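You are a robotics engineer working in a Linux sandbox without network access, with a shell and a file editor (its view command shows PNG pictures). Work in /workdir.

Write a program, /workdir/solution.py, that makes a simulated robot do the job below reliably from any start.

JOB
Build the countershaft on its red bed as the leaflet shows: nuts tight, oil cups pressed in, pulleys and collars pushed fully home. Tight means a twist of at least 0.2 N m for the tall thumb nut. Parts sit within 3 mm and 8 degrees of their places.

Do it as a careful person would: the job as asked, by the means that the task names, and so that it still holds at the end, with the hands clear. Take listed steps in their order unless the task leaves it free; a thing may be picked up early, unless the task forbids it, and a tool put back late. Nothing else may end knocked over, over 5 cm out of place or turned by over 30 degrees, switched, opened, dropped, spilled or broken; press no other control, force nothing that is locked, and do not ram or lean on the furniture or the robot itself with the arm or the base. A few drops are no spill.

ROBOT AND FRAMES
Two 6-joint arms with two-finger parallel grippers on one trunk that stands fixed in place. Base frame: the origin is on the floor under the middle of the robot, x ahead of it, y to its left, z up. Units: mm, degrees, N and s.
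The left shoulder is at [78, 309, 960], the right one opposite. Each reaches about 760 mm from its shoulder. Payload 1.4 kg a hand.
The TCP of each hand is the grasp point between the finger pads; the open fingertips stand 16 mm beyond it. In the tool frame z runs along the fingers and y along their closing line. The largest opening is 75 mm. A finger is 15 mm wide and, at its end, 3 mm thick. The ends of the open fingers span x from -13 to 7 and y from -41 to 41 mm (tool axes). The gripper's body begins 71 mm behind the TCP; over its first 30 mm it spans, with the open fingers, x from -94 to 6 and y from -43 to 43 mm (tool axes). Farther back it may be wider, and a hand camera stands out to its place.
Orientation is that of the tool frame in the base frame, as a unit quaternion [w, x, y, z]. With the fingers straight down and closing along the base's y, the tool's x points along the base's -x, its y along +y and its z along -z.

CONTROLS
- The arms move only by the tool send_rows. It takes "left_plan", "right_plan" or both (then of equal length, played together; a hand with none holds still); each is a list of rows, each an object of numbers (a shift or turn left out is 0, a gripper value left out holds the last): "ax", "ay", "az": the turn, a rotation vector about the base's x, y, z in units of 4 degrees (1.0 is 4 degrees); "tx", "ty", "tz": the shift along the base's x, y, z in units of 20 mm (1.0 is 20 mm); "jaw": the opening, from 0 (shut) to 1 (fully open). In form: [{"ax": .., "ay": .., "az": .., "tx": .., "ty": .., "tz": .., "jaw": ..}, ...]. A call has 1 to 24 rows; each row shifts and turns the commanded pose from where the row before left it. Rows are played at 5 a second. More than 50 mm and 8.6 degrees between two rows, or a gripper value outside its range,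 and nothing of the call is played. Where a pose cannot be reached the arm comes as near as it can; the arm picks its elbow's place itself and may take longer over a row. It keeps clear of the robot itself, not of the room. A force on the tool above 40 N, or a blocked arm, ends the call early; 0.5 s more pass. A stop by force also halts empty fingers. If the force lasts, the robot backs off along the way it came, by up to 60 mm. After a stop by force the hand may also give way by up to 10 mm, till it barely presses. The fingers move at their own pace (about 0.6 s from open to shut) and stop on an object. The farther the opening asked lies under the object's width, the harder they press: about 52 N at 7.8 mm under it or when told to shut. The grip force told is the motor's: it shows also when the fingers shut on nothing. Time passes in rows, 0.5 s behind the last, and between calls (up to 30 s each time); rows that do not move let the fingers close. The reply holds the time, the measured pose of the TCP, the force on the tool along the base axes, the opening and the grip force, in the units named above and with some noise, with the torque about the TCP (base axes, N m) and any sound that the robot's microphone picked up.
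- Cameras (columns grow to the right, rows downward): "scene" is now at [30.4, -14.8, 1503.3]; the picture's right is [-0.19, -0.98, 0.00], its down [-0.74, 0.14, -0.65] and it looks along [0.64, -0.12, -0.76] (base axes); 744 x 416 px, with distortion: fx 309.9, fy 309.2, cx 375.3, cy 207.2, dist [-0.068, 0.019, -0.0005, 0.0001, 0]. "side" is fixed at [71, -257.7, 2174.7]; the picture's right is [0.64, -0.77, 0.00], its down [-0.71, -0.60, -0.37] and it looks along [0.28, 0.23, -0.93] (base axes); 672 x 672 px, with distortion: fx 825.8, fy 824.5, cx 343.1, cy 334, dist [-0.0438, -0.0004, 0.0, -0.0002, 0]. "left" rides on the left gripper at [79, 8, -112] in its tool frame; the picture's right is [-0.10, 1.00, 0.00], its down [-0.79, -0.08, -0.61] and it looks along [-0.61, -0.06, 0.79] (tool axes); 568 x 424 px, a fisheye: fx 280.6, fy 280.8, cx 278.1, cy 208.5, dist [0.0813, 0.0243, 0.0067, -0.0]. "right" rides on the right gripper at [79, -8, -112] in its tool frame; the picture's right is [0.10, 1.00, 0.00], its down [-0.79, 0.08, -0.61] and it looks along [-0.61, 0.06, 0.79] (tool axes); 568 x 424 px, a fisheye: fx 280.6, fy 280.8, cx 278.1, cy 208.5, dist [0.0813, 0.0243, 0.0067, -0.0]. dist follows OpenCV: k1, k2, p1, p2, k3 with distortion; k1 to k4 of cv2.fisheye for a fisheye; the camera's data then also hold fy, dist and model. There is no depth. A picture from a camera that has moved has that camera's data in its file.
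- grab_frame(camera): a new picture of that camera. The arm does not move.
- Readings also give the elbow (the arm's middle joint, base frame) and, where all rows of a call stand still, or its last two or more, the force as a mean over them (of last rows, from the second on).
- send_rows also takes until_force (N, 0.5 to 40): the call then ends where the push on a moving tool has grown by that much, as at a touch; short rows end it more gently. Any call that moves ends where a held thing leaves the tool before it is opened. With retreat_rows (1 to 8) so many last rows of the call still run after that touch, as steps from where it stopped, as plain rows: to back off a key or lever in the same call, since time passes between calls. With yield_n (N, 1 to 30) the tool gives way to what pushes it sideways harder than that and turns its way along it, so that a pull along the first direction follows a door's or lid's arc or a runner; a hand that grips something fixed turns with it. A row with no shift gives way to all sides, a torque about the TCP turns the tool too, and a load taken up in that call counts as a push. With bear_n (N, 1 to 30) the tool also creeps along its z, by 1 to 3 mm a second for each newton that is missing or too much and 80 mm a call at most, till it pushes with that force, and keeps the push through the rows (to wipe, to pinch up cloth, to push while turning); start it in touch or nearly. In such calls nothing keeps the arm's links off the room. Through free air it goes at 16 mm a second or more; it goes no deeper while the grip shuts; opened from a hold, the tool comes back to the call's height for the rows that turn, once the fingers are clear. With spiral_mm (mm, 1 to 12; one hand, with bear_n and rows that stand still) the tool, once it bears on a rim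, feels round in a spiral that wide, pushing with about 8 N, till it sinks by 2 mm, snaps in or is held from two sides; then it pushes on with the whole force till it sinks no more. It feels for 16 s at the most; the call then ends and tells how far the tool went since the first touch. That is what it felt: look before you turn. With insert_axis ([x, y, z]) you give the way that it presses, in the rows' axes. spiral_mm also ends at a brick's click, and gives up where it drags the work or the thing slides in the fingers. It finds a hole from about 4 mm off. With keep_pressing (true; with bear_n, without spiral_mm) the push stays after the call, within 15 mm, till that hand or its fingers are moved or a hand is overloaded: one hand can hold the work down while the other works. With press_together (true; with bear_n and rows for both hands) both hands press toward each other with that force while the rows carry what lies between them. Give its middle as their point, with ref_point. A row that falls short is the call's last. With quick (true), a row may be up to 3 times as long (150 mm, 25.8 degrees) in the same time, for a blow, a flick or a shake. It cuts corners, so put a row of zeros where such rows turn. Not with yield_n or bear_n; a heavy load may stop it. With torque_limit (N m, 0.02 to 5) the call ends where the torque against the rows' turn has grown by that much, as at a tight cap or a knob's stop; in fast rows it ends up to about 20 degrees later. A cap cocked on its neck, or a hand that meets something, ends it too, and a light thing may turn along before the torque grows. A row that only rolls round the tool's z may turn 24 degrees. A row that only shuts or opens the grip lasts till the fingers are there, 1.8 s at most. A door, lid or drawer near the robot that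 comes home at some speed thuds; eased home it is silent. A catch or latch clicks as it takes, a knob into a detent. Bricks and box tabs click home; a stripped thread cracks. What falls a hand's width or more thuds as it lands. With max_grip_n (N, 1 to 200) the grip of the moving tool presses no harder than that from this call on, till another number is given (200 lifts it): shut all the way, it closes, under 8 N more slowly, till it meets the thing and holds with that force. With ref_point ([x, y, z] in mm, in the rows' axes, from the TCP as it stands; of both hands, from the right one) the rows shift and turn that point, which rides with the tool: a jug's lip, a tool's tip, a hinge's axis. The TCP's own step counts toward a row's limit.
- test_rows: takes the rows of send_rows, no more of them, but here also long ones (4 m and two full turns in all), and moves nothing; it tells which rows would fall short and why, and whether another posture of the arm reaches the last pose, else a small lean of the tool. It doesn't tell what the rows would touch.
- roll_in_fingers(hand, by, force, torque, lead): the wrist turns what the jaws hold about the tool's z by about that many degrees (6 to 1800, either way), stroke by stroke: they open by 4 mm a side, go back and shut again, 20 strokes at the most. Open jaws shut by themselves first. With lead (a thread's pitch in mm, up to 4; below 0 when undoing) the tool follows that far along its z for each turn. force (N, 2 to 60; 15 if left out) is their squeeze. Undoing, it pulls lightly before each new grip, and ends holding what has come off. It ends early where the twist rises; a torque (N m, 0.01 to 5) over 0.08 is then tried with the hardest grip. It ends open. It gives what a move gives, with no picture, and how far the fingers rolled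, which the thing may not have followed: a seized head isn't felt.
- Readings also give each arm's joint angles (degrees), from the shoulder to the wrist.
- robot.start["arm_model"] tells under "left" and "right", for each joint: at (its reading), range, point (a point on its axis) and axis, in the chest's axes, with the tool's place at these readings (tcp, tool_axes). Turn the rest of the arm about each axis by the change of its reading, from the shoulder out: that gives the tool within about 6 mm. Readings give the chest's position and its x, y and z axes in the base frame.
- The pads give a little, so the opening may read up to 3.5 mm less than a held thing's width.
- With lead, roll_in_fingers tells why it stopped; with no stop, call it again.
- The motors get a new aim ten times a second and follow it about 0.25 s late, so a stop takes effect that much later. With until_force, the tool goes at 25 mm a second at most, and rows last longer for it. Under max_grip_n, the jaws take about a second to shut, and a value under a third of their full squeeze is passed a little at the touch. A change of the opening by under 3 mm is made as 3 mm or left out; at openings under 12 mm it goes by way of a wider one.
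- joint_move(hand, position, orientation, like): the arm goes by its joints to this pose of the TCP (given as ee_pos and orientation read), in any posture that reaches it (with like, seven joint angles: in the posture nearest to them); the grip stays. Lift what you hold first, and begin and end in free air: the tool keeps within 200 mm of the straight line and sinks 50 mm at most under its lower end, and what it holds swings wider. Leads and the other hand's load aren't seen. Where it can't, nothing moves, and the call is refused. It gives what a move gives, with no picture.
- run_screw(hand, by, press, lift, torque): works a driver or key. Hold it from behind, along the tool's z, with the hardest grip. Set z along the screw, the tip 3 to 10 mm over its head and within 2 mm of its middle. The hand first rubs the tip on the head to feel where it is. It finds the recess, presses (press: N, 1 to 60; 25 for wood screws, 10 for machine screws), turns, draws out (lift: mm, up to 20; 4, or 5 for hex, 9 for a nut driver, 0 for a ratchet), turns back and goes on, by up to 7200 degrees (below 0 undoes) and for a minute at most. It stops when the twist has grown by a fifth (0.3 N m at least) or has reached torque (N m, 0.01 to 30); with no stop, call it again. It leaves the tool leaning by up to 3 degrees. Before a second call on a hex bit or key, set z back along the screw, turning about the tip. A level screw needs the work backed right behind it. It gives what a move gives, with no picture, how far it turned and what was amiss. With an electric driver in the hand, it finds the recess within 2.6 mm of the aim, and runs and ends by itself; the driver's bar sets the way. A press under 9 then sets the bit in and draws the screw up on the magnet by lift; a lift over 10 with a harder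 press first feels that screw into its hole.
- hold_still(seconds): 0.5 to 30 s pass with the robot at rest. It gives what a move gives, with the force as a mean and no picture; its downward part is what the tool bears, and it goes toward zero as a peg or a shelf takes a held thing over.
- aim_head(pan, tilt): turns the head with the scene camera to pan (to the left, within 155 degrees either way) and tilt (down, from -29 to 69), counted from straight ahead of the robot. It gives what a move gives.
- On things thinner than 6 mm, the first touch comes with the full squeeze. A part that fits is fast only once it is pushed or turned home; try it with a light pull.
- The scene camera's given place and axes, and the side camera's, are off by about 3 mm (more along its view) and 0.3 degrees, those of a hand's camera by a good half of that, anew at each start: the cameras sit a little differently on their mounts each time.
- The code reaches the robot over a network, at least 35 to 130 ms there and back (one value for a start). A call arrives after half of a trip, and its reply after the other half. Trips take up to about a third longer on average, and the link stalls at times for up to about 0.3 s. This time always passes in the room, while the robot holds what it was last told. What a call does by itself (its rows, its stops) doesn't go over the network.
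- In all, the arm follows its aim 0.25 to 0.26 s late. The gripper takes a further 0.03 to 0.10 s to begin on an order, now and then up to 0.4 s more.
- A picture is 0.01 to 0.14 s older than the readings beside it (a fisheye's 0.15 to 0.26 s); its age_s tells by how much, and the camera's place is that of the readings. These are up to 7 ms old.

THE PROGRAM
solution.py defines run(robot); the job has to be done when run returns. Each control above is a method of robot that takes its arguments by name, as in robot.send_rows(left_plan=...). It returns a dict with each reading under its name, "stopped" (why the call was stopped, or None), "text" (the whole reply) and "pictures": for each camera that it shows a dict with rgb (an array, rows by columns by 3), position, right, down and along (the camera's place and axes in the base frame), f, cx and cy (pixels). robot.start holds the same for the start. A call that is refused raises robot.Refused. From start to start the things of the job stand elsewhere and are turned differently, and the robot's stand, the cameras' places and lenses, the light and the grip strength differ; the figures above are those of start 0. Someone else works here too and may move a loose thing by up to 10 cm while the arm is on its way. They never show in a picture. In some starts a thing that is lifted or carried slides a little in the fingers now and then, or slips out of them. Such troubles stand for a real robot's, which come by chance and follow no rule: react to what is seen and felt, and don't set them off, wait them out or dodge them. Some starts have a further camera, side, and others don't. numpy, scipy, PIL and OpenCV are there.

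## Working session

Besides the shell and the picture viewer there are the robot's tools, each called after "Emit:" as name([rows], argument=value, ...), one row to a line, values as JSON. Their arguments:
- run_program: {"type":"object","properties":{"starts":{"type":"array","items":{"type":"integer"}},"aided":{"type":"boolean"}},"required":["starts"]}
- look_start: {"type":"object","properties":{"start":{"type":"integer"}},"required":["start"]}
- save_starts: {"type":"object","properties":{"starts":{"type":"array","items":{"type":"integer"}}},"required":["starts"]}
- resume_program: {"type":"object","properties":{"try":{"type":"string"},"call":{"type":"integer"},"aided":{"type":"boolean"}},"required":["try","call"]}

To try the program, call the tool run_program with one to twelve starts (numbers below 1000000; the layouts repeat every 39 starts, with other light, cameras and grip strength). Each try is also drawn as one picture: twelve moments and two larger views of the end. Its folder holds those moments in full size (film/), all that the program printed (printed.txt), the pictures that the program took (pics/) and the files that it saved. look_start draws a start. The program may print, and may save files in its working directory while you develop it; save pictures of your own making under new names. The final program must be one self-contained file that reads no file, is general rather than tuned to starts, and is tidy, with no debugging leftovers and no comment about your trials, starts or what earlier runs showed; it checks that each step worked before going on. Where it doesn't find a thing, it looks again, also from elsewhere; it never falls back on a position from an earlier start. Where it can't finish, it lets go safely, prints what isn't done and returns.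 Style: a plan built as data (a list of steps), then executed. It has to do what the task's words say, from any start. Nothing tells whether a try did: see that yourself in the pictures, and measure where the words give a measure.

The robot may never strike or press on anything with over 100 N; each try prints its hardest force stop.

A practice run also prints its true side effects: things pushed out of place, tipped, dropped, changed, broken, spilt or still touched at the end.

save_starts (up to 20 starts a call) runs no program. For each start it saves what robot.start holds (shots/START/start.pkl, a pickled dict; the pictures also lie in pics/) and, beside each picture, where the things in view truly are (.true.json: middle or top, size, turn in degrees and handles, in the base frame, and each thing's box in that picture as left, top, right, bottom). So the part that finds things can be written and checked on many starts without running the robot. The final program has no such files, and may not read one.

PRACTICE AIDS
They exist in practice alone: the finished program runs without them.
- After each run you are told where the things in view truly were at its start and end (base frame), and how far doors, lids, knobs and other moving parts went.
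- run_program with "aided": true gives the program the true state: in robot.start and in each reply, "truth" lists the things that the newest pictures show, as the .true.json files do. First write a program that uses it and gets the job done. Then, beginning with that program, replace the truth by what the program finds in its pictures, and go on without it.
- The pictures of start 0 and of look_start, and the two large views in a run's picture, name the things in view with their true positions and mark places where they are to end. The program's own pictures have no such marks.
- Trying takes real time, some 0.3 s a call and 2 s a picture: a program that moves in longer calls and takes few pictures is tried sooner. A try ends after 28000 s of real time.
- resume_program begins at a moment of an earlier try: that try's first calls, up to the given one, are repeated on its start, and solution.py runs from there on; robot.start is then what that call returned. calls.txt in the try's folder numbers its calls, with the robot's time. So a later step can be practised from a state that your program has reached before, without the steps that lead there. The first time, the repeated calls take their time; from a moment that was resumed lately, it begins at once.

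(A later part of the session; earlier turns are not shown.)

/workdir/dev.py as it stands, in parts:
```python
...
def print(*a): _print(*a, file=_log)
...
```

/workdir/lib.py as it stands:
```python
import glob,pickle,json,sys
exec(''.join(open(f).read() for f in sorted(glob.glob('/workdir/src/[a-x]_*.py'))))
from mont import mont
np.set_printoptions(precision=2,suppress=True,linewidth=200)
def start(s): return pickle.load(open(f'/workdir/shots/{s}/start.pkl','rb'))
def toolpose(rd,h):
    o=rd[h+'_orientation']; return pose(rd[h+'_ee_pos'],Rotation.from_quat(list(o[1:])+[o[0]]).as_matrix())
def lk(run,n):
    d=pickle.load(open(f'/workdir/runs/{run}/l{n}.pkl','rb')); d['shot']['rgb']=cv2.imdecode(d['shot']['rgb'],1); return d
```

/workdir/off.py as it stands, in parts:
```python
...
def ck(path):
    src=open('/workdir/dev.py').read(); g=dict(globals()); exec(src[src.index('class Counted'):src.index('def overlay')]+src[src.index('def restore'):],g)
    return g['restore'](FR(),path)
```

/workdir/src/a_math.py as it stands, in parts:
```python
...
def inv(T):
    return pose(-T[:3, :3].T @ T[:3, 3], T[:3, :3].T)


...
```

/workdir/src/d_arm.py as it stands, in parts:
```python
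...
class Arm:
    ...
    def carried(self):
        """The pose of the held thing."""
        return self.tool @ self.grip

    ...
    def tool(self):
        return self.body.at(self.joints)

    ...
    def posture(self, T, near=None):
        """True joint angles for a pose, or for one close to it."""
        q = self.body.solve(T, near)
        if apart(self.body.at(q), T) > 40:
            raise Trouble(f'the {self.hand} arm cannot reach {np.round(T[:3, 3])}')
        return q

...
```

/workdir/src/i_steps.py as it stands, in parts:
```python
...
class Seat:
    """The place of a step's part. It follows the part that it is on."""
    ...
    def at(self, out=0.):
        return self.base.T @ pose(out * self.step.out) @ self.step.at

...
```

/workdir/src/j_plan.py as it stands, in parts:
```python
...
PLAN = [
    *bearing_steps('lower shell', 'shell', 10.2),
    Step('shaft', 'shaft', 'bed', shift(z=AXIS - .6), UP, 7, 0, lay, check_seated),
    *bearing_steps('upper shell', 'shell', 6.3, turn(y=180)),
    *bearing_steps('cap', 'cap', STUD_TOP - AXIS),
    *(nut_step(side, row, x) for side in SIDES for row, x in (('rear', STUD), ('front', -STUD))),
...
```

Emit:
run_program(starts=[40,64,69,57,3,4,6,8], aided=true)

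```text
start 40: the program ran to its end; ended at 2097 s after 1061 calls; force stops 0; side effects: none; picture: runs/044_start40/film.png
truly, at the start (base frame, mm): countershaft bed middle [637.0, 26.0, 786.0], turned -69.0 degrees; bearing shell middle [465.0, 212.0, 765.0], turned -90.0 degrees; bearing shell middle [530.0, 212.0, 761.0], turned -90.0 degrees; bearing cap middle [615.0, 212.0, 765.0], turned -90.0 degrees; bearing shell middle [465.0, -152.0, 765.0], turned -90.0 degrees; bearing shell middle [530.0, -152.0, 761.0], turned -90.0 degrees; bearing cap middle [615.0, -152.0, 765.0], turned -90.0 degrees; stepped countershaft middle [488.0, 32.0, 774.0], turned -97.0 degrees; brass spacer ring middle [465.0, 348.0, 765.0], turned -90.0 degrees; vee pulley middle [551.0, 348.0, 781.0], turned -90.0 degrees; black stop collar middle [636.0, 348.0, 767.0], turned -90.0 degrees; flanged belt pulley middle [499.0, -288.0, 779.0], turned -90.0 degrees; black stop collar middle [600.0, -288.0, 767.0], turned -90.0 degrees; tall thumb nut middle [465.0, 280.0, 766.0], turned -90.0 degrees; tall thumb nut middle [530.0, 280.0, 766.0], turned -90.0 degrees; oil cup middle [615.0, 280.0, 769.0], turned -90.0 degrees
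truly, at the end (base frame, mm): countershaft bed middle [637.0, 26.0, 786.0], turned -69.0 degrees; bearing shell middle [618.0, 78.0, 797.0], turned -69.0 degrees; bearing shell middle [615.0, 77.0, 814.0], turned -69.0 degrees; bearing cap middle [617.0, 77.0, 819.0], turned -69.0 degrees; bearing shell middle [658.0, -25.0, 797.0], turned -69.0 degrees; bearing shell middle [655.0, -26.0, 814.0], turned -69.0 degrees; bearing cap middle [656.0, -25.0, 819.0], turned -69.0 degrees; stepped countershaft middle [636.0, 26.0, 805.0], turned -69.0 degrees; brass spacer ring middle [465.0, 348.0, 765.0], turned -90.0 degrees; vee pulley middle [551.0, 348.0, 781.0], turned -90.0 degrees; black stop collar middle [636.0, 348.0, 767.0], turned -90.0 degrees; flanged belt pulley middle [499.0, -288.0, 779.0], turned -90.0 degrees; black stop collar middle [600.0, -288.0, 767.0], turned -90.0 degrees; tall thumb nut middle [645.0, 88.0, 832.0], turned -104.0 degrees; tall thumb nut middle [589.0, 66.0, 832.0], turned -105.0 degrees; oil cup middle [617.0, 77.0, 841.0], turned -92.0 degrees
TROUBLE right oil cup c 938 look 135 stopped in row 4 (right hand): the arm was blocked; the commanded pose is now the measured
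TROUBLE right oil cup c 955 look 137 stopped in row 10 (right hand): the arm was blocked (hand on something outside); the comma
TROUBLE right oil cup c 972 look 139 stopped in row 10 (right hand): the arm was blocked (hand on something outside); the comma
TROUBLE right oil cup c 991 look 141 stopped in row 10 (right hand): the arm was blocked (hand on something outside); the comma
TROUBLE right oil cup c 1010 look 143 stopped in row 10 (right hand): the arm was blocked (hand on something outside); the comma
TROUBLE right oil cup c 1025 look 145 stopped in row 10 (right hand): the arm was blocked (hand on something outside); the comma
TROUBLE right oil cup c 1040 look 147 stopped in row 10 (right hand): the arm was blocked (hand on something outside); the comma
TROUBLE right oil cup c 1057 look 149 stopped in row 10 (right hand): the arm was blocked (hand on something outside); the comma
GAVE UP right oil cup
end: real 3725 cpu 96 calls 1061 pics 149 MB 472

start 64: the program ran to its end; ended at 2342 s after 1259 calls; force stops 0; side effects: none; picture: runs/044_start64/film.png
truly, at the start (base frame, mm): countershaft bed middle [630.0, 35.0, 786.0], turned -61.0 degrees; bearing shell middle [465.0, 212.0, 765.0], turned -90.0 degrees; bearing shell middle [530.0, 212.0, 761.0], turned -90.0 degrees; bearing cap middle [615.0, 212.0, 765.0], turned -90.0 degrees; bearing shell middle [468.0, -156.0, 765.0], turned -90.0 degrees; bearing shell middle [533.0, -157.0, 761.0], turned -90.0 degrees; bearing cap middle [618.0, -157.0, 765.0], turned -90.0 degrees; stepped countershaft middle [476.0, 24.0, 774.0], turned -80.0 degrees; brass spacer ring middle [465.0, 348.0, 765.0], turned -90.0 degrees; vee pulley middle [551.0, 348.0, 781.0], turned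 -90.0 degrees; black stop collar middle [636.0, 348.0, 767.0], turned -90.0 degrees; flanged belt pulley middle [501.0, -292.0, 779.0], turned -90.0 degrees; black stop collar middle [603.0, -293.0, 767.0], turned -90.0 degrees; tall thumb nut middle [465.0, 280.0, 766.0], turned -90.0 degrees; tall thumb nut middle [530.0, 280.0, 766.0], turned -90.0 degrees; oil cup middle [615.0, 280.0, 769.0], turned -90.0 degrees
truly, at the end (base frame, mm): countershaft bed middle [630.0, 35.0, 786.0], turned -61.0 degrees; bearing shell middle [604.0, 84.0, 797.0], turned -61.0 degrees; bearing shell middle [602.0, 83.0, 814.0], turned -61.0 degrees; bearing cap middle [603.0, 83.0, 819.0], turned -61.0 degrees; bearing shell middle [655.0, -13.0, 797.0], turned -61.0 degrees; bearing shell middle [657.0, -12.0, 814.0], turned -61.0 degrees; bearing cap middle [657.0, -13.0, 819.0], turned -62.0 degrees; stepped countershaft middle [629.0, 36.0, 805.0], turned -61.0 degrees; brass spacer ring middle [591.0, 105.0, 805.0], turned -61.0 degrees; vee pulley middle [584.0, 118.0, 805.0], turned -61.0 degrees; black stop collar middle [577.0, 132.0, 805.0], turned -61.0 degrees; flanged belt pulley middle [672.0, -41.0, 805.0], turned -61.0 degrees; black stop collar middle [682.0, -60.0, 805.0], turned -61.0 degrees; tall thumb nut middle [577.0, 69.0, 832.0], turned -112.0 degrees; tall thumb nut middle [629.0, 98.0, 832.0], turned -112.0 degrees; oil cup middle [603.0, 83.0, 841.0], turned -90.0 degrees
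end: real 4262 cpu 117 calls 1259 pics 200 MB 471

start 69: the program ran to its end; ended at 2081 s after 1056 calls; force stops 0; side effects: none; picture: runs/044_start69/film.png
truly, at the start (base frame, mm): countershaft bed middle [594.0, 62.0, 786.0], turned -83.0 degrees; bearing shell middle [465.0, 212.0, 765.0], turned -90.0 degrees; bearing shell middle [530.0, 212.0, 761.0], turned -90.0 degrees; bearing cap middle [615.0, 212.0, 765.0], turned -90.0 degrees; bearing shell middle [470.0, -151.0, 765.0], turned -90.0 degrees; bearing shell middle [535.0, -151.0, 761.0], turned -90.0 degrees; bearing cap middle [620.0, -150.0, 765.0], turned -90.0 degrees; stepped countershaft middle [457.0, 28.0, 774.0], turned -85.0 degrees; brass spacer ring middle [465.0, 348.0, 765.0], turned -90.0 degrees; vee pulley middle [551.0, 348.0, 781.0], turned -90.0 degrees; black stop collar middle [636.0, 348.0, 767.0], turned -90.0 degrees; flanged belt pulley middle [505.0, -287.0, 779.0], turned -90.0 degrees; black stop collar middle [606.0, -286.0, 767.0], turned -90.0 degrees; tall thumb nut middle [465.0, 280.0, 766.0], turned -90.0 degrees; tall thumb nut middle [530.0, 280.0, 766.0], turned -90.0 degrees; oil cup middle [615.0, 280.0, 769.0], turned -90.0 degrees
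truly, at the end (base frame, mm): countershaft bed middle [593.0, 62.0, 786.0], turned -83.0 degrees; bearing shell middle [588.0, 117.0, 797.0], turned -83.0 degrees; bearing shell middle [585.0, 116.0, 814.0], turned -83.0 degrees; bearing cap middle [600.0, 7.0, 819.0], turned -84.0 degrees; bearing shell middle [601.0, 8.0, 797.0], turned -83.0 degrees; bearing shell middle [599.0, 8.0, 814.0], turned -83.0 degrees; bearing cap middle [586.0, 117.0, 819.0], turned -83.0 degrees; stepped countershaft middle [594.0, 62.0, 805.0], turned -83.0 degrees; brass spacer ring middle [584.0, 140.0, 805.0], turned -83.0 degrees; vee pulley middle [582.0, 155.0, 805.0], turned -83.0 degrees; black stop collar middle [580.0, 171.0, 805.0], turned -83.0 degrees; flanged belt pulley middle [604.0, -24.0, 805.0], turned -83.0 degrees; black stop collar middle [607.0, -45.0, 805.0], turned -83.0 degrees; tall thumb nut middle [557.0, 113.0, 832.0], turned -119.0 degrees; tall thumb nut middle [617.0, 120.0, 832.0], turned -114.0 degrees; oil cup middle [586.0, 117.0, 841.0], turned -83.0 degrees
end: real 3892 cpu 108 calls 1056 pics 182 MB 467

start 57: the program ran to its end; ended at 2417 s after 1254 calls; force stops 0; side effects: none; picture: runs/044_start57/film.png
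truly, at the start (base frame, mm): countershaft bed middle [640.0, 45.0, 786.0], turned -122.0 degrees; bearing shell middle [465.0, 212.0, 765.0], turned -90.0 degrees; bearing shell middle [530.0, 212.0, 761.0], turned -90.0 degrees; bearing cap middle [615.0, 212.0, 765.0], turned -90.0 degrees; bearing shell middle [465.0, -152.0, 765.0], turned -90.0 degrees; bearing shell middle [530.0, -152.0, 761.0], turned -90.0 degrees; bearing cap middle [615.0, -152.0, 765.0], turned -90.0 degrees; stepped countershaft middle [459.0, 32.0, 774.0], turned -88.0 degrees; brass spacer ring middle [465.0, 348.0, 765.0], turned -90.0 degrees; vee pulley middle [551.0, 348.0, 781.0], turned -90.0 degrees; black stop collar middle [636.0, 348.0, 767.0], turned -90.0 degrees; flanged belt pulley middle [499.0, -288.0, 779.0], turned -90.0 degrees; black stop collar middle [600.0, -288.0, 767.0], turned -90.0 degrees; tall thumb nut middle [465.0, 280.0, 766.0], turned -90.0 degrees; tall thumb nut middle [530.0, 280.0, 766.0], turned -90.0 degrees; oil cup middle [615.0, 280.0, 769.0], turned -90.0 degrees
truly, at the end (base frame, mm): countershaft bed middle [639.0, 45.0, 786.0], turned -122.0 degrees; bearing shell middle [669.0, 91.0, 797.0], turned -122.0 degrees; bearing shell middle [667.0, 92.0, 814.0], turned -122.0 degrees; bearing cap middle [668.0, 92.0, 819.0], turned -121.0 degrees; bearing shell middle [612.0, -2.0, 797.0], turned -122.0 degrees; bearing shell middle [610.0, -1.0, 814.0], turned -122.0 degrees; bearing cap middle [611.0, -2.0, 819.0], turned -121.0 degrees; stepped countershaft middle [639.0, 45.0, 805.0], turned -122.0 degrees; brass spacer ring middle [680.0, 112.0, 805.0], turned -122.0 degrees; vee pulley middle [688.0, 125.0, 805.0], turned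 -122.0 degrees; black stop collar middle [697.0, 138.0, 805.0], turned -122.0 degrees; flanged belt pulley middle [594.0, -29.0, 805.0], turned -122.0 degrees; black stop collar middle [583.0, -47.0, 805.0], turned -122.0 degrees; tall thumb nut middle [643.0, 108.0, 832.0], turned -103.0 degrees; tall thumb nut middle [694.0, 76.0, 832.0], turned -109.0 degrees; oil cup middle [668.0, 92.0, 841.0], turned -84.0 degrees
TROUBLE left cap c 182 look 49 the cap is no longer where it was
TROUBLE left spacer c 993 look 153 the fingers missed the spacer
TROUBLE left spacer c 1010 look 158 the fingers missed the spacer
TROUBLE left spacer c 1027 look 163 the fingers missed the spacer
end: real 4369 cpu 131 calls 1254 pics 215 MB 478

start 3: the program ran to its end; ended at 847 s after 543 calls; force stops 0; side effects: none; picture: runs/044_start3/film.png
truly, at the start (base frame, mm): countershaft bed middle [610.0, 10.0, 786.0], turned -85.0 degrees; bearing shell middle [465.0, 212.0, 765.0], turned -90.0 degrees; bearing shell middle [530.0, 212.0, 761.0], turned -90.0 degrees; bearing cap middle [615.0, 212.0, 765.0], turned -90.0 degrees; bearing shell middle [465.0, -152.0, 765.0], turned -90.0 degrees; bearing shell middle [530.0, -152.0, 761.0], turned -90.0 degrees; bearing cap middle [615.0, -152.0, 765.0], turned -90.0 degrees; stepped countershaft middle [480.0, 30.0, 774.0], turned -90.0 degrees; brass spacer ring middle [465.0, 348.0, 765.0], turned -90.0 degrees; vee pulley middle [551.0, 348.0, 781.0], turned -90.0 degrees; black stop collar middle [636.0, 348.0, 767.0], turned -90.0 degrees; flanged belt pulley middle [499.0, -288.0, 779.0], turned -90.0 degrees; black stop collar middle [600.0, -288.0, 767.0], turned -90.0 degrees; tall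 thumb nut middle [465.0, 280.0, 766.0], turned -90.0 degrees; tall thumb nut middle [530.0, 280.0, 766.0], turned -90.0 degrees; oil cup middle [615.0, 280.0, 769.0], turned -90.0 degrees
truly, at the end (base frame, mm): countershaft bed middle [610.0, 10.0, 786.0], turned -85.0 degrees; bearing shell middle [606.0, 65.0, 797.0], turned -85.0 degrees; bearing shell middle [604.0, 65.0, 814.0], turned -85.0 degrees; bearing cap middle [605.0, 65.0, 819.0], turned -85.0 degrees; bearing shell middle [614.0, -44.0, 797.0], turned -85.0 degrees; bearing shell middle [614.0, -46.0, 815.0], turned -85.0 degrees; bearing cap middle [615.0, -45.0, 826.0], turned -86.0 degrees; stepped countershaft middle [609.0, 11.0, 805.0], turned -85.0 degrees; brass spacer ring middle [465.0, 348.0, 765.0], turned -90.0 degrees; vee pulley middle [551.0, 348.0, 781.0], turned -90.0 degrees; black stop collar middle [636.0, 348.0, 767.0], turned -90.0 degrees; flanged belt pulley middle [499.0, -288.0, 779.0], turned -90.0 degrees; black stop collar middle [600.0, -288.0, 767.0], turned -90.0 degrees; tall thumb nut middle [465.0, 280.0, 766.0], turned -90.0 degrees; tall thumb nut middle [530.0, 280.0, 766.0], turned -90.0 degrees; oil cup middle [615.0, 280.0, 769.0], turned -90.0 degrees
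TROUBLE right cap c 270 look 62 the cap is not seated
TROUBLE right cap c 305 look 71 the cap is not seated
TROUBLE right cap c 348 look 80 the cap is not seated
TROUBLE right cap c 382 look 89 the cap is not seated
TROUBLE right cap c 419 look 97 the cap is not seated
TROUBLE right cap c 454 look 106 the cap is not seated
TROUBLE right cap c 471 look 109 stopped in row 5 (right hand): the held thing left the tool; the commanded pose is now the
TROUBLE right cap c 541 look 134 no cap is to be found
GAVE UP right cap
end: real 1277 cpu 87 calls 543 pics 134 MB 467

start 4: the program ran to its end; ended at 2186 s after 1116 calls; force stops 0; side effects: none; picture: runs/044_start4/film.png
truly, at the start (base frame, mm): countershaft bed middle [601.0, 6.0, 786.0], turned -81.0 degrees; bearing shell middle [465.0, 212.0, 765.0], turned -90.0 degrees; bearing shell middle [530.0, 212.0, 761.0], turned -90.0 degrees; bearing cap middle [615.0, 212.0, 765.0], turned -90.0 degrees; bearing shell middle [465.0, -152.0, 765.0], turned -90.0 degrees; bearing shell middle [530.0, -152.0, 761.0], turned -90.0 degrees; bearing cap middle [615.0, -152.0, 765.0], turned -90.0 degrees; stepped countershaft middle [474.0, 27.0, 774.0], turned -83.0 degrees; brass spacer ring middle [465.0, 348.0, 765.0], turned -90.0 degrees; vee pulley middle [551.0, 348.0, 781.0], turned -90.0 degrees; black stop collar middle [636.0, 348.0, 767.0], turned -90.0 degrees; flanged belt pulley middle [499.0, -288.0, 779.0], turned -90.0 degrees; black stop collar middle [600.0, -288.0, 767.0], turned -90.0 degrees; tall thumb nut middle [465.0, 280.0, 766.0], turned -90.0 degrees; tall thumb nut middle [530.0, 280.0, 766.0], turned -90.0 degrees; oil cup middle [615.0, 280.0, 769.0],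 turned -90.0 degrees
truly, at the end (base frame, mm): countershaft bed middle [601.0, 6.0, 786.0], turned -81.0 degrees; bearing shell middle [594.0, 61.0, 797.0], turned -81.0 degrees; bearing shell middle [592.0, 60.0, 814.0], turned -81.0 degrees; bearing cap middle [593.0, 60.0, 819.0], turned -81.0 degrees; bearing shell middle [609.0, -48.0, 797.0], turned -81.0 degrees; bearing shell middle [611.0, -48.0, 814.0], turned -81.0 degrees; bearing cap middle [610.0, -48.0, 819.0], turned -81.0 degrees; stepped countershaft middle [601.0, 6.0, 805.0], turned -81.0 degrees; brass spacer ring middle [590.0, 84.0, 805.0], turned -81.0 degrees; vee pulley middle [587.0, 99.0, 805.0], turned -81.0 degrees; black stop collar middle [585.0, 115.0, 805.0], turned -81.0 degrees; flanged belt pulley middle [615.0, -80.0, 805.0], turned -81.0 degrees; black stop collar middle [618.0, -101.0, 805.0], turned -81.0 degrees; tall thumb nut middle [563.0, 56.0, 832.0], turned -117.0 degrees; tall thumb nut middle [623.0, 65.0, 832.0], turned -116.0 degrees; oil cup middle [593.0, 60.0, 841.0], turned -97.0 degrees
end: real 3927 cpu 104 calls 1116 pics 184 MB 479

start 6: the program ran to its end; ended at 541 s after 336 calls; force stops 0; side effects: none; picture: runs/044_start6/film.png
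truly, at the start (base frame, mm): countershaft bed middle [634.0, 42.0, 786.0], turned -85.0 degrees; bearing shell middle [465.0, 212.0, 765.0], turned -90.0 degrees; bearing shell middle [530.0, 212.0, 761.0], turned -90.0 degrees; bearing cap middle [615.0, 212.0, 765.0], turned -90.0 degrees; bearing shell middle [465.0, -152.0, 765.0], turned -90.0 degrees; bearing shell middle [530.0, -152.0, 761.0], turned -90.0 degrees; bearing cap middle [615.0, -152.0, 765.0], turned -90.0 degrees; stepped countershaft middle [491.0, 34.0, 774.0], turned -91.0 degrees; brass spacer ring middle [465.0, 348.0, 765.0], turned -90.0 degrees; vee pulley middle [551.0, 348.0, 781.0], turned -90.0 degrees; black stop collar middle [636.0, 348.0, 767.0], turned -90.0 degrees; flanged belt pulley middle [499.0, -288.0, 779.0], turned -90.0 degrees; black stop collar middle [600.0, -288.0, 767.0], turned -90.0 degrees; tall thumb nut middle [465.0, 280.0, 766.0], turned -90.0 degrees; tall thumb nut middle [530.0, 280.0, 766.0], turned -90.0 degrees; oil cup middle [615.0, 280.0, 769.0], turned -90.0 degrees
truly, at the end (base frame, mm): countershaft bed middle [635.0, 43.0, 786.0], turned -85.0 degrees; bearing shell middle [629.0, 97.0, 797.0], turned -85.0 degrees; bearing shell middle [530.0, 212.0, 761.0], turned -90.0 degrees; bearing cap middle [615.0, 212.0, 765.0], turned -90.0 degrees; bearing shell middle [639.0, -12.0, 797.0], turned -85.0 degrees; bearing shell middle [530.0, -152.0, 761.0], turned -90.0 degrees; bearing cap middle [615.0, -152.0, 765.0], turned -90.0 degrees; stepped countershaft middle [497.0, 28.0, 774.0], turned -92.0 degrees; brass spacer ring middle [465.0, 348.0, 765.0], turned -90.0 degrees; vee pulley middle [551.0, 348.0, 781.0], turned -90.0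 degrees; black stop collar middle [636.0, 348.0, 767.0], turned -90.0 degrees; flanged belt pulley middle [499.0, -288.0, 779.0], turned -90.0 degrees; black stop collar middle [600.0, -288.0, 767.0], turned -90.0 degrees; tall thumb nut middle [465.0, 280.0, 766.0], turned -90.0 degrees; tall thumb nut middle [530.0, 280.0, 766.0], turned -90.0 degrees; oil cup middle [615.0, 280.0, 769.0], turned -90.0 degrees
TROUBLE shaft c 99 look 30 something is in the way of the left arm
TROUBLE shaft c 128 look 36 something is in the way of the left arm
TROUBLE shaft c 154 look 42 something is in the way of the left arm
TROUBLE shaft c 186 look 48 something is in the way of the left arm
TROUBLE shaft c 216 look 54 something is in the way of the left arm
TROUBLE shaft c 248 look 60 something is in the way of the left arm
TROUBLE shaft c 283 look 66 something is in the way of the left arm
TROUBLE shaft c 320 look 72 something is in the way of the left arm
GAVE UP shaft
end: real 686 cpu 53 calls 336 pics 73 MB 479

start 8: the program ran to its end; ended at 500 s after 324 calls; force stops 0; side effects: none; picture: runs/044_start8/film.png
truly, at the start (base frame, mm): countershaft bed middle [620.0, 14.0, 786.0], turned -91.0 degrees; bearing shell middle [465.0, 212.0, 765.0], turned -90.0 degrees; bearing shell middle [530.0, 212.0, 761.0], turned -90.0 degrees; bearing cap middle [615.0, 212.0, 765.0], turned -90.0 degrees; bearing shell middle [465.0, -152.0, 765.0], turned -90.0 degrees; bearing shell middle [530.0, -152.0, 761.0], turned -90.0 degrees; bearing cap middle [615.0, -152.0, 765.0], turned -90.0 degrees; stepped countershaft middle [480.0, 30.0, 774.0], turned -90.0 degrees; brass spacer ring middle [465.0, 348.0, 765.0], turned -90.0 degrees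; vee pulley middle [551.0, 348.0, 781.0], turned -90.0 degrees; black stop collar middle [636.0, 348.0, 767.0], turned -90.0 degrees; flanged belt pulley middle [499.0, -288.0, 779.0], turned -90.0 degrees; black stop collar middle [600.0, -288.0, 767.0], turned -90.0 degrees; tall thumb nut middle [465.0, 280.0, 766.0], turned -90.0 degrees; tall thumb nut middle [530.0, 280.0, 766.0], turned -90.0 degrees; oil cup middle [615.0, 280.0, 769.0], turned -90.0 degrees
truly, at the end (base frame, mm): countershaft bed middle [621.0, 14.0, 786.0], turned -92.0 degrees; bearing shell middle [624.0, 69.0, 797.0], turned -92.0 degrees; bearing shell middle [530.0, 212.0, 761.0], turned -90.0 degrees; bearing cap middle [615.0, 212.0, 765.0], turned -90.0 degrees; bearing shell middle [621.0, -41.0, 797.0], turned -92.0 degrees; bearing shell middle [530.0, -152.0, 761.0], turned -90.0 degrees; bearing cap middle [615.0, -152.0, 765.0], turned -90.0 degrees; stepped countershaft middle [456.0, 32.0, 766.0], turned -120.0 degrees; brass spacer ring middle [465.0, 348.0, 765.0], turned -90.0 degrees; vee pulley middle [551.0, 348.0, 781.0], turned -90.0 degrees; black stop collar middle [636.0, 348.0, 767.0], turned -90.0 degrees; flanged belt pulley middle [499.0, -288.0, 779.0], turned -90.0 degrees; black stop collar middle [600.0, -288.0, 767.0], turned -90.0 degrees; tall thumb nut middle [465.0, 280.0, 766.0], turned -90.0 degrees; tall thumb nut middle [530.0, 280.0, 766.0], turned -90.0 degrees; oil cup middle [615.0, 280.0, 769.0], turned -90.0 degrees
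TROUBLE shaft c 96 look 31 something is in the way of the left arm
TROUBLE shaft c 122 look 37 something is in the way of the left arm
TROUBLE shaft c 156 look 43 something is in the way of the left arm
TROUBLE shaft c 185 look 49 something is in the way of the left arm
TROUBLE shaft c 214 look 55 something is in the way of the left arm
TROUBLE shaft c 253 look 61 something is in the way of the left arm
TROUBLE shaft c 290 look 67 something is in the way of the left arm
TROUBLE shaft c 320 look 72 stopped in row 6 (left hand): the held thing left the tool; the commanded pose is now the 
GAVE UP shaft
end: real 683 cpu 54 calls 324 pics 72 MB 475
```

```bash
cd /workdir; cat ctx.sh pk.sh; ./ctx.sh 044_start6 99 26 | cut -c1-220; echo; ./ctx.sh 044_start8 96 24 | cut -c1-220
```

```text
#!/bin/bash
# ctx.sh run call [lines]
grep -B${3:-14} "CHECKPOINT t$2 " /workdir/runs/$1/log.txt | grep -v "^    cand\|furniture\|^    fit\|CHECKPOINT" | sed 's/ \+/ /g' | cut -c1-150; echo
#!/bin/bash
# pk.sh run call : pecks of the attempt that ended in that trouble
awk -v c="CHECKPOINT $2 " '/^==/{b=""} {b=b $0 "\n"} index($0,c){printf "%s", b; exit}' /workdir/runs/$1/log.txt | sed 's/ \+/ /g' | egrep "^==|air|peck|held|slid|^[a-z]" | awk '/^ held/{h=$0; next} /^ air/{printf "%s", substr($0,1,index($0,"]")); next} {print $0 (/peck/? "  |" substr(h,6,5) substr(h,index(h,"true")+8) :"")}' | sed 's/part \[[^]]*\]//; s/\([0-9]\.[0-9]\)[0-9]/\1/g' | cut -c1-200; echo
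 held 0.66 [ 0. -0. 0.3 -0. -0.1 -0.1] true-est [-0.1 0.2 -0.1] 0
 look 24 c76 r m0.75 d [-1. -0.1 -2.1 -0.3 0.1 0.1] p 1.0
 grip 0.6 0.57 [ 0.9 0. -0.3 -0. -1. -0. ]
 held 0.60 [-0. -0. -0.1 0. -0.1 -0. ] true-est [-0.4 -0.1 0.2] 1
 air 1.8 [-1.04 -1.17 0. ] [0. 0. 0.]
 air 3.1 [ 0.79 0.04 -0. ] [0. 0. 0.]
 look 25 c82 r m0.75 d [ 0.5 -0.7 0.2 -0. 0. -0. ] p 1.0
 held 0.60 [ 0. 0. -0.2 -0. 0.2 -0. ] true-est [-0.5 0.2 0.9] 0
 peck 1 -9.4 [ 0.56 -0.43 0. ] part [ 0.56 -0.43 0.82 -0.25 0.44 -0.27]
 laid [ 1.36 0.4 -0.99 0.07 0.18 -0.12]
 look 26 c86 r m0.74 d [-0.4 0.3 -0.4 -0. -0. -0. ] p 1.0
 gauge shell 0.68 0.68 [-0.07 0.09 -0.26 -0.26 0.89 -0.09]
== shaft left score -4.9 [495.62 37.95 773.92] z [ 0.16 -0.26 -0.95] [ 0.64 -0.2 -0.74] stop None c 86 t 144.9
 look 27 c90 l m0.74 d [ 0.2 1.7 1.2 -0.1 -0.3 -0.1] p 1.0
 found 0.63 [-0. -0. -0. 0.2 -0. -0. ] 0.63 [-0. -0. -0. 0.2 -0. -0. ]
 look 28 c92 l m0.74 d [ 0.5 -0.3 -0. -0.1 0.1 0. ] p 1.0
 take shaft [-0.3 1.1 -0.6 0.3 -0.1 0. ] c 93
 look 29 c95 l m0.74 d [-0.2 -0.1 0.1 0.1 -0.1 0. ] p 1.0
 opening 23.3 57.0 off [ 2.2 -0.2 0.9 -0. 0.3 0. ]
 grip 0.56 0.56 [ 0.4 -0.1 -0.4 0. -0.2 0. ]
 held 0.56 [-0.1 0. -0. 0.1 -0. 0. ] true-est [ 0.8 -0.2 0.1] 0
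 look 30 c97 l m0.79 d [-0.2 -0.2 -0.4 -0. 0. 0. ] p 1.0
 grip 0.57 0.57 [ 0.1 -0. -0.2 0. -0. 0.1]
 held 0.57 [-0. -0.1 -0.1 -0. -0.1 0.1] true-est [0.8 0.2 0.2] 1
shaft: something is in the way of the left arm


 held 0.69 [-0. 0. -0. -0. 0.1 0. ] true-est [ 0.3 -0.3 0.7] 1
 air 3.9 [-0.62 0.37 0. ] [0. 0. 0.]
 look 25 c76 r m0.74 d [ 0.2 -0.9 -0.1 -0. -0. -0.1] p 1.0
 held 0.63 [-0. -0. 0. -0. 0.1 0. ] true-est [-0.4 0.2 -0.3] 0
 peck 0 -7.2 [-0.06 -0.19 0. ] part [-0.06 -0.19 2.96 0.03 0.19 -0.01]
 laid [ 1.06 -0.15 -0.79 0.29 -0.3 -0.07]
 look 26 c81 r m0.76 d [ 0.1 0.2 -0.3 0. -0.1 -0. ] p 1.0
 gauge shell 0.62 0.75 [-0.03 -0.01 -0.17 -0.02 17.85 -0.12]
 look 27 c83 r m0.76 d [-0.2 -0. 0.5 -0. 0. -0.1] p -1.0
 gauge shell 0.67 0.67 [-0.09 -0.11 -0.12 0.11 -1.03 -0.21]
== shaft left score -4.8 [487.77 27.42 773.92] z [ 0.17 -0.26 -0.95] [ 0.61 -0.28 -0.74] stop None c 83 t 145.5
 look 28 c86 l m0.73 d [ 1.8 2.5 0.9 0.2 -0.5 -0.1] p 0.7
 found 0.65 [-0. 0.1 -0. 0.1 -0. -0. ] 0.65 [-0. 0.1 -0. 0.1 -0. -0. ]
 look 29 c88 l m0.70 d [ 0.3 0.4 -0.3 -0. -0. 0.1] p 0.4
 take shaft [-0.9 0.9 -0.8 0.2 0.1 0. ] c 90
 look 30 c92 l m0.70 d [-0.5 -0.6 -0.2 0.1 -0.1 -0. ] p -1.0
 opening 23.2 53.9 off [ 1.5 -0. 0.2 0. 0.1 -0. ]
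 grip 0.56 0.57 [-0.1 -0.1 0.1 0. 0.2 0. ]
 held 0.56 [-0.1 0. -0. 0.2 -0. 0. ] true-est [ 0.3 -0.2 0.1] 0
 look 31 c94 l m0.77 d [-0.1 -0.2 0.4 0. 0.1 -0. ] p -0.7
 grip 0.54 0.55 [-0.3 0. 0.3 -0. 0.2 -0. ]
 held 0.54 [-0. 0. -0. -0. -0. 0.] true-est [ 0.9 -0.6 -0.1] 1
shaft: something is in the way of the left arm
```

```bash
cd /workdir && ls runs/044_start6 | head -30 | tr '\n' ' '; sed -n 96,104p runs/044_start6/calls.txt | cut -c1-300; cat > t40.py <<'E'
from off import *
b=ck('runs/044_start6/t99.ck'); a=b.arms['left']
print(a.tool.round(2)); print('q',a.q,'order',a.order, a.chain.limits.T); print(a.carried.round(2))
d=lk('044_start6',30); print(d['after'].round(2), d['q'])
seat=Seat(b,PLAN[2]); print(seat.at().round(2))
G=seat.at(23)@inv(a.grip); print(G.round(2), a.posture(G))
E
python3 t40.py
```

```text
calls.txt film film.png l1.pkl l10.pkl l11.pkl l12.pkl l13.pkl l14.pkl l15.pkl l16.pkl l17.pkl l18.pkl l19.pkl l2.pkl l20.pkl l21.pkl l22.pkl l23.pkl l24.pkl l25.pkl l26.pkl l27.pkl l28.pkl l29.pkl l3.pkl l30.pkl l31.pkl l32.pkl l33.pkl 96 163.5 s send_rows
97 163.5 s grab_frame
98 165.2 s send_rows
99 167.6 s send_rows
100 169.0 s send_rows
101 170.9 s send_rows
102 172.5 s send_rows
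103 172.5 s grab_frame
104 173.6 s send_rows
[[  0.08   0.88   0.48 588.57]
 [  0.98   0.03  -0.22  45.4 ]
 [ -0.2    0.48  -0.85 822.  ]
 [  0.     0.     0.     1.  ]]
q [ 29.98  54.91  66.1   26.49  91.1  -63.2 ] order [ 28.26  55.85  63.6   11.06  96.34 -66.66] [[-148.  -88.   16.  -88.    2. -118.]
 [ 173.  118.  175.   88.  178.  118.]]
[[  0.98  -0.05   0.19 592.93]
 [  0.05   1.    -0.02  45.46]
 [ -0.19   0.03   0.98 813.75]
 [  0.     0.     0.     1.  ]]
[[  0.06   0.99   0.15 492.33]
 [  0.97  -0.02  -0.26  38.96]
 [ -0.25   0.16  -0.95 806.96]
 [  0.     0.     0.     1.  ]] [ 32.89  49.37  73.31  40.8   79.32 -59.59]
[[  1.    -0.09   0.   638.51]
 [  0.09   1.     0.    45.8 ]
 [ -0.    -0.     1.   805.4 ]
 [  0.     0.     0.     1.  ]]
[[  0.08   0.76   0.64 632.64]
 [  0.98   0.07  -0.21  45.65]
 [ -0.2    0.64  -0.74 835.66]
 [  0.     0.     0.     1.  ]] [ 29.48  57.24  64.67  15.92  95.37 -64.44]
```

```bash
cd /workdir && grep -n -A22 "^def travel" src_037_plus/h_moves.py; grep -n -A22 "^def travel" src_v2/*.py | head -40
```

```text
9:def travel(bench, arm, goal, opening=None):
10-    """Goes up, across over everything, and down to a pose. The other arm makes way first."""
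11-    if bench.busy not in (None, arm):
12-        park(bench)
13-    bench.busy = arm
14-    relief, end = Relief(bench.things + bench.holders, 6), arm.posture(goal)
15-    points = hand_points(max(arm.opening, opening or 0))[0]
16-    if arm.held:
17-        points = np.vstack([points, apply(arm.grip, arm.held.shape.corners)])
18-    floor = BENCH + 70 * bool(missing(bench))
19-    count = 3 + int(norm(gap(arm.tool, goal) * np.repeat([1, 3], 3)) / 8)
20-    poses = np.array([arm.body.at(q) for q in np.linspace(arm.joints, end, count)])
21-    swept = apply(poses, points)
22-    clear = (poses[:, 2, 3] + (relief.under(swept).clip(floor) - swept[..., 2]).max(1)).max() + 14
23-    poses[:, 2, 3] = np.maximum(clear, np.linspace(poses[0, 2, 3], goal[2, 3], count))
24-    if clear > arm.tool[2, 3] + 5:
25-        arm.move(poses[0], pace=25)
26-    if clear > goal[2, 3] + 5:
27-        arm.move(*poses[1:], opening=opening)
28-        arm.move(goal, pace=25)
29-    else:
30-        arm.move(*poses[1:-1], goal, opening=opening)
31-
src_v2/g_moves.py:5:def travel(bench, arm, goal, opening=None):
src_v2/g_moves.py-6-    """Goes up, across over everything, and down to a pose."""
src_v2/g_moves.py-7-    relief, end = Relief(bench.things + bench.fixtures), arm.body.solve(goal)
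src_v2/g_moves.py-8-    if end is None:
src_v2/g_moves.py-9-        raise Trouble(f'the {arm.hand} arm cannot reach {np.round(goal[:3, 3])}')
src_v2/g_moves.py-10-    points = hand_points(max(arm.opening, opening or 0))[0]
src_v2/g_moves.py-11-    if arm.held:
src_v2/g_moves.py-12-        points = np.vstack([points, apply(arm.grip, arm.held.shape.corners)])
src_v2/g_moves.py-13-    count = 3 + int(norm(gap(arm.tool, goal) * np.repeat([1, 3], 3)) / 8)
src_v2/g_moves.py-14-    poses = np.array([arm.body.at(q) for q in np.linspace(arm.joints, end, count)])
src_v2/g_moves.py-15-    clear = (poses[:, 2, 3] + [(relief.under(p) - p[:, 2]).max() for p in apply(poses, points)]).max() + 14
src_v2/g_moves.py-16-    poses[:, 2, 3] = np.maximum(clear, np.linspace(poses[0, 2, 3], goal[2, 3], count))
src_v2/g_moves.py-17-    if clear > arm.tool[2, 3] + 5:
src_v2/g_moves.py-18-        arm.move(poses[0], pace=25)
src_v2/g_moves.py-19-    if clear > goal[2, 3] + 5:
src_v2/g_moves.py-20-        arm.move(*poses[1:], opening=opening)
src_v2/g_moves.py-21-        arm.move(goal, pace=25)
src_v2/g_moves.py-22-    else:
src_v2/g_moves.py-23-        arm.move(*poses[1:-1], goal, opening=opening)
src_v2/g_moves.py-24-
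src_v2/g_moves.py-25-
src_v2/g_moves.py-26-def park(bench, arm):
src_v2/g_moves.py-27-    travel(bench, arm, shift(390, 400 * arm.side, 930) @ aim(15))
```

```bash
cd /workdir && ./ctx.sh 044_start40 938 24; ./ctx.sh 044_start40 955 14;  grep "blocked" runs/044_start40/log.txt | head -3 | cut -c1-400; ./ctx.sh 044_start3 270 75 | grep -v "^ grip\|^ look"
```

```text
 look 130 c912 r m0.65 d [ 1.2 -0.2 0.4 0.3 -0.1 0.2] p 1.0
 found 0.73 [ 1.4 -0. 0.1 0. 0. -0. ] 0.73 [ 1.9 0.1 0. 0. -0. -6. ]
 look 131 c914 r m0.71 d [-0.9 0. 0. -0.2 -0.1 -0.3] p 1.0
 take oil cup [ 0.3 -0.9 0.6 -0.1 -0.1 -0.3] c 919
 look 132 c921 r m0.70 d [-0.4 -0.6 0.1 0. 0. -0.1] p -1.0
 opening 16.0 50.1 off [-0.4 -0. 0.3 0.2 -0. 0.1]
 held 0.54 [-0.5 -0.2 0.4 -0.8 1.3 0. ] true-est [-19.2 -68.1 -2.4] 2
 look 133 c923 r m0.72 d [ 0.1 0.1 0.1 -0.1 0. 0. ] p -1.0
 grip 0.52 0.54 [-0. 0. -0.3 0. -4.3 0. ]
 held 0.52 [-0.2 -0.1 0.1 -0.2 0.3 0. ] true-est [-20.3 -68.2 -32.3] 2
 look 134 c926 r m0.73 d [ 0.1 -0.2 0.1 0. 0.2 0.2] p 0.9
 grip 0.61 0.64 [-1.1 -0. 0.1 -0. -0.9 -0. ]
 held 0.61 [-0.3 -0. -0. -0.1 0.6 0. ] true-est [ -4.4 6. -45.3] 0
 air 7.1 [1.97 0.9 0. ] [0. 0. 0.]
 air 6.0 [-0.71 -0.05 -0. ] [0. 0. 0.]
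 look 135 c933 r m0.75 d [ 0.2 0.5 -0.3 0. 0. -0.1] p 1.0
 held 0.62 [-0.1 -0.4 -0. -1.1 0.4 0. ] true-est [ -2. -0.4 -23.2] 0
 peck 1 -5.2 [1.28 0.25 0. ] part [ 1.28 0.25 1.84 -0.96 -0.45 -0.16]
 press 10 [ 0.19 -0.77 1.28 -1.12 0.16 -0.25] [1.2, 0.6, 9.9]
 press 15 [-0.51 -1.09 0.57 -1.25 0.38 -0.35] [2.5, -0.1, 13.3]
 press 20 [-2. -1.35 -2.23 -1.37 0.68 -0.36] [-0.4, -0.2, 18.9]
 ! send_rows ['heard: snap', 'stops so far: 1', 'stopped in row 4 (right hand): the arm was blocked; the commanded pose is now the measured one']
 ! joint_move ['stops so far: 1']
right oil cup: stopped in row 4 (right hand): the arm was blocked; the commanded pose is now the measured one

 ! send_rows ['stops so far: 1']
 look 136 c946 r m0.74 d [-0.3 -0.2 -0.1 -0. -0. 0.1] p 1.0
 gauge oil cup 0.68 0.69 [ 0.05 -0.16 0.2 0.13 -0.92 0.03]
 push right -5.2 [-0.6 -0.24 -0.77 -0.36 0.93 -0. 0.71 0.28 -0.64] 0.20407116798249422
 ! send_rows ['stops so far: 1']
 look 137 c948 r m0.76 d [ 0.4 -0.3 -0.2 -0. -0. 0. ] p -1.0
 ! send_rows ['stops so far: 1']
 ! send_rows ['stops so far: 1']
 ! send_rows ['stops so far: 1']
 ! send_rows ['stops so far: 1']
 ! send_rows ['stops so far: 1']
 ! send_rows ['stops so far: 2', 'stopped in row 10 (right hand): the arm was blocked (hand on something outside); the commanded pose is now the measu
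 ! joint_move ['stops so far: 2']
right oil cup: stopped in row 10 (right hand): the arm was blocked (hand on something outside); the commanded pose is now the measured one

   ! send_rows ['heard: snap', 'stops so far: 1', 'stopped in row 4 (right hand): the arm was blocked; the commanded pose is now the measured one']
right oil cup: stopped in row 4 (right hand): the arm was blocked; the commanded pose is now the measured one
   ! send_rows ['stops so far: 2', 'stopped in row 10 (right hand): the arm was blocked (hand on something outside); the commanded pose is now the measured one']
 found 0.74 [-0.1 0. 0. 0. -0. 0.2] 0.74 [-0.1 0. 0. 0. -0. 0.2]
 take shell [-0.2 -0.1 -0.4 -0.1 0.2 -0.1] c 166
 opening 34.4 58.0 off [-0.2 0.1 -0. 0.1 0.2 0.1]
 held 0.59 [ 0.2 0.2 0.1 0. -0.2 -0. ] true-est [-0.4 0. 0.6] 180
 held 0.62 [ 0.3 0.1 0. 0.1 -1.4 0. ] true-est [-0.2 0.1 0.3] 180
 held 0.62 [-0. 0. 0.1 -0. 0.1 0. ] true-est [-0.7 0. 0.2] 178
 air 1.0 [-1.18 0.39 -0. ] [0. 0. 0.]
 air -4.6 [ 0.35 0.12 -0. ] [0. 0. 0.]
 held 0.52 [-0. -0.1 0. -0. 0.1 -0. ] true-est [-0.7 -0. -0. ] 178
 peck 1 -5.1 [-0.05 -0.75 0. ] part [ 0.07 -2.25 1.21 -0.48 0.79 0.04]
 laid [-0.85 -1.42 -0.14 0.26 0.61 0.52]
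 gauge shell 0.68 0.65 [ 0.14 -1.83 -0.25 -0.67 -0.63 -0.43]
== left cap left score -4.8 [622.54 213.75 764.45] z [ 0.54 -0. -0.84] [ 0.54 0.04 -0.84] stop None c 201 t 322.1
 found 0.78 [-0.2 -0.1 0.1 -0. -0.1 -0. ] 0.78 [-0.2 -0.1 0.1 -0. -0.1 -0. ]
 take cap [ 0.4 -0.2 -0.1 0.1 -0.2 -0. ] c 212
 opening 27.9 58.0 off [-1.8 -0.2 0.7 -0.2 -0.4 0. ]
 held 0.68 [ 0.1 -0.2 0.1 -0.1 -0.3 0.1] true-est [-0.8 -0.4 0.3] 0
 held 0.67 [-0.1 -0.1 -0. -0. 0.5 -0.1] true-est [-0.7 -0.1 -0.1] 1
 held 0.68 [ 0. 0. 0.1 0. -0.1 0. ] true-est [-0.5 0. 0.3] 1
 air 0.0 [-3.28 2.33 -0. ] [0. 0. 0.]
 air -4.0 [-0.25 -0.33 0. ] [0. 0. 0.]
 held 0.67 [-0. -0. 0.1 -0. 0. 0. ] true-est [-1.1 0.5 -0.3] 1
 peck 1 -8.7 [-0.51 -0.22 0. ] part [-0.51 -0.22 17.27 0.5 1.1 0.14]
 laid [-0.19 -0.99 -0.03 0.35 0.83 0.27]
 gauge cap 0.64 0.64 [-0.11 -0.43 -0.07 -0.07 -0.38 0.4 ]
== right cap right score -4.9 [ 622.32 -151.29 764.45] z [ 0.59 -0. -0.81] [ 0.59 0.05 -0.81] stop None c 230 t 365.2
 found 0.8 [ 0. 0. 0.1 0. -0.2 -0.1] 0.8 [ 0. 0. 0.1 0. -0.2 -0.1]
 take cap [ 0.8 -0.5 0.7 -0. -0.2 -0.3] c 249
 opening 27.9 58.0 off [-1.4 0.1 -0.2 0.2 -0.2 0.3]
 held 0.67 [ 0.1 0.1 0.1 0.1 -0.2 -0.2] true-est [-1.1 -0.1 0.2] 0
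 held 0.70 [-0.2 -0.2 0. -0.1 0.4 -0.1] true-est [-1.4 -0.2 -0.1] 1
 held 0.65 [-0. 0. -0. -0. 0. -0.] true-est [-0.5 0.2 -0.1] 1
 air 0.6 [-2.9 -0.86 0. ] [0. 0. 0.]
 air -1.0 [ 0.53 -0.02 0. ] [0. 0. 0.]
 held 0.64 [-0.1 0. 0. -0. 0.2 -0. ] true-est [-0.7 -0. -0.3] 1
 peck 1 -12.7 [-0.17 -0.3 0. ] part [-0.17 -0.3 13.3 -0.53 1.19 -0.1 ]
 laid [ 0.69 0.69 7.73 -0.47 1.32 -0.08]
 gauge cap 0.34 0.59 [ 0.38 0.68 6.8 5.76 0.8 -0.18]
 gauge cap 0.27 0.74 [ 0.05 0.75 6.45 5.81 0.91 -0.37]
right cap: the cap is not seated
```

```bash
cd /workdir && for d in runs/03[3-7]_* runs/044_*; do echo -n "$d: "; egrep "^  press|heard: snap|blocked" $d/log.txt 2>/dev/null | sed 's/ \+/ /g' | awk '/blocked/{printf "BLOCK ";next} /snap/{printf "SNAP ";next} {printf "%s(%s ", $2, $NF}'; echo; done | cut -c1-220; grep -l blocked runs/*/log.txt runs/*/printed.txt | tr '\n' ' '
```

```text
runs/033_start22: 
runs/034_start0: 
runs/035_start0: 
runs/036_start22: 
runs/037_start0: 10(8.3] SNAP 15(13.5] 10(11.7] 15(13.4] SNAP 20(18.3] 
runs/037_start1: 
runs/037_start11: 10(8.1] SNAP 15(13.2] 10(9.6] 15(15.2] SNAP 20(17.7] 
runs/037_start18: 
runs/037_start25: 
runs/037_start30: 10(10.9] 15(12.2] SNAP 20(19.2] 10(9.2] 15(14.9] SNAP 20(18.7] 
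runs/037_start5: 10(10.7] 15(16.4] 20(19.7] SNAP 25(23.5] 10(6.8] 15(14.9] SNAP 20(18.9] 
runs/037_start7: 10(9.1] SNAP 15(15.0] 10(10.9] SNAP 15(14.0] 
runs/044_start3: 
runs/044_start4: 10(9.2] SNAP 15(14.6] 10(9.9] 15(13.1] SNAP 20(16.8] 
runs/044_start40: 10(10.8] SNAP 15(13.6] 10(9.9] 15(13.3] 20(18.9] BLOCK BLOCK BLOCK BLOCK BLOCK BLOCK BLOCK BLOCK BLOCK BLOCK BLOCK BLOCK BLOCK BLOCK BLOCK BLOCK 
runs/044_start57: 10(10.1] 15(12.7] 20(19.0] SNAP 25(22.9] 10(11.5] SNAP 15(13.8] 
runs/044_start6: 
runs/044_start64: 10(10.2] 15(13.9] SNAP 20(17.5] 10(10.0] 15(17.0] SNAP 20(19.8] 
runs/044_start69: 10(9.2] 15(13.4] SNAP 20(17.1] 10(9.8] 15(13.9] SNAP 20(19.1] 
runs/044_start8: 
runs/025_start2/log.txt runs/044_start40/log.txt runs/025_start2/printed.txt runs/044_start40/printed.txt 
```

```bash
cd /workdir && for d in runs/037_* runs/044_*; do echo "$d: " $(awk '/^==/{u=/upper shell/} u&&/laid|gauge|peck/' $d/log.txt | sed 's/\[/ /g; s/\]/ /g' | awk '/peck/{printf "p%s:%s/%s ", $2,$9,$10} /laid/{printf "laid %s ", $3} /gauge/{printf "g %s | ", $6}'); done; cat > t40.py <<'E'
from off import *
import glob
np.set_printoptions(precision=2,suppress=True,linewidth=200)
for r in sorted(glob.glob('runs/044_*')):
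    import os
    f=max(glob.glob(r+'/*.ck'),key=os.path.getmtime); b=ck(f)
    for a in b.arms.values(): print(r[-8:],a.hand[0],'mid',a.lag.mean(0),'half',(a.lag[1]-a.lag[0])/2)
E
python3 t40.py
```

```text
runs/037_start0:  p1:2.37/-0.28 laid 0.01 g -0.66 | p1:0.25/0.9 laid 0.29 g 0.33 |
runs/037_start1:  p0:1.84/0.64 laid -0.47 g -0.4 | p0:-1.26/0.96 laid -0.13 g -0.21 |
runs/037_start11:  p1:0.84/-0.26 laid -0.93 g -0.89 | p1:-0.31/-0.57 laid 0.2 g 0.35 |
runs/037_start18:  p0:0.89/1.47 laid -1.25 g -1.67 | p1:0.65/-0.32 laid -1.05 g -1.33 |
runs/037_start25:  p1:1.63/-0.48 laid 0.08 g 0.52 | p2:0.63/0.29 laid 1.33 g 0.73 |
runs/037_start30:  p0:0.33/0.29 laid -0.38 g 0.07 | p1:-0.85/-0.09 laid 0.03 g 0.4 |
runs/037_start5:  p0:1.58/0.13 laid -2.29 g -1.57 | p2:-0.01/-0.16 laid 1.52 g 0. |
runs/037_start7:  p4:1.31/0.92 laid -1.18 g -1.61 | p1:-1.4/-0.23 laid 0.33 g 0.03 |
runs/044_start3:  p5:1.38/2.08 laid -1.36 g -0.29 | p1:-2.25/1.21 laid -1.42 g -1.83 |
runs/044_start4:  p0:1.82/0.99 laid -0.24 g -0.11 | p3:-0.6/-0.26 laid 0.4 g 0.43 |
runs/044_start40:  p2:1.86/1.09 laid 0.18 g 0.02 | p0:-1.89/1.11 laid 0.24 g 0.43 |
runs/044_start57:  p0:0.6/0.33 laid -1.31 g -1.84 | p0:-1.36/-0.27 laid -0.91 g 0.3 |
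runs/044_start6: 
runs/044_start64:  p1:1.48/0.69 laid -0.26 g 0.27 | p3:-1.27/1.37 laid 0.81 g 1.01 |
runs/044_start69:  p1:0.47/0.19 laid -0.08 g 0.13 | p0:-1.76/-0.12 laid -0.01 g -0.39 |
runs/044_start8: 
4_start3 l mid [-0.1  -1.41  1.17 -0.9  -0.25 -0.07] half [0.36 0.88 0.71 0.04 0.38 0.42]
4_start3 r mid [ 0.03 -0.14  0.   -0.03  0.01 -0.04] half [0.23 0.87 0.55 0.38 0.49 0.38]
4_start4 l mid [ 0.   -0.05 -0.19  0.06 -0.04 -0.02] half [0.23 0.83 0.63 0.47 0.49 0.4 ]
4_start4 r mid [ 0.02 -0.06 -0.09  0.03 -0.05  0.  ] half [0.24 0.87 0.66 0.47 0.41 0.37]
_start40 l mid [ 0.02 -0.12  0.03 -0.1   0.13  0.04] half [0.24 0.82 0.51 0.44 0.47 0.36]
_start40 r mid [-0.    0.06 -0.17  0.07 -0.03 -0.06] half [0.23 0.85 0.4  0.37 0.43 0.33]
_start57 l mid [-0.02 -0.08 -0.07  0.06  0.02  0.  ] half [0.2  1.01 0.48 0.48 0.49 0.42]
_start57 r mid [-0.01 -0.08 -0.07  0.04 -0.05 -0.01] half [0.34 0.91 0.51 0.42 0.48 0.35]
4_start6 l mid [ 0.02 -0.2  -0.43 -0.04  0.16 -0.  ] half [0.23 1.02 0.74 0.5  0.36 0.39]
4_start6 r mid [-0.03 -0.01 -0.06 -0.19 -0.07 -0.06] half [0.27 0.77 0.43 0.46 0.39 0.45]
_start64 l mid [-0.05  0.02 -0.19  0.15 -0.03 -0.01] half [0.29 0.85 0.4  0.58 0.42 0.36]
_start64 r mid [ 0.01 -0.23  0.06 -0.02 -0.01 -0.  ] half [0.3  0.92 0.42 0.59 0.45 0.43]
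_start69 l mid [-0.06 -0.1  -0.16  0.12 -0.08 -0.07] half [0.25 0.83 0.45 0.37 0.35 0.45]
_start69 r mid [-0.02  0.05 -0.24  0.07 -0.09 -0.05] half [0.27 0.93 0.45 0.45 0.52 0.51]
4_start8 l mid [-0.04 -0.42 -0.04 -0.41 -0.   -0.04] half [0.24 1.03 0.57 0.36 0.37 0.45]
4_start8 r mid [ 0.01 -0.04 -0.2  -0.    0.   -0.02] half [0.27 0.89 0.56 0.46 0.47 0.35]
```

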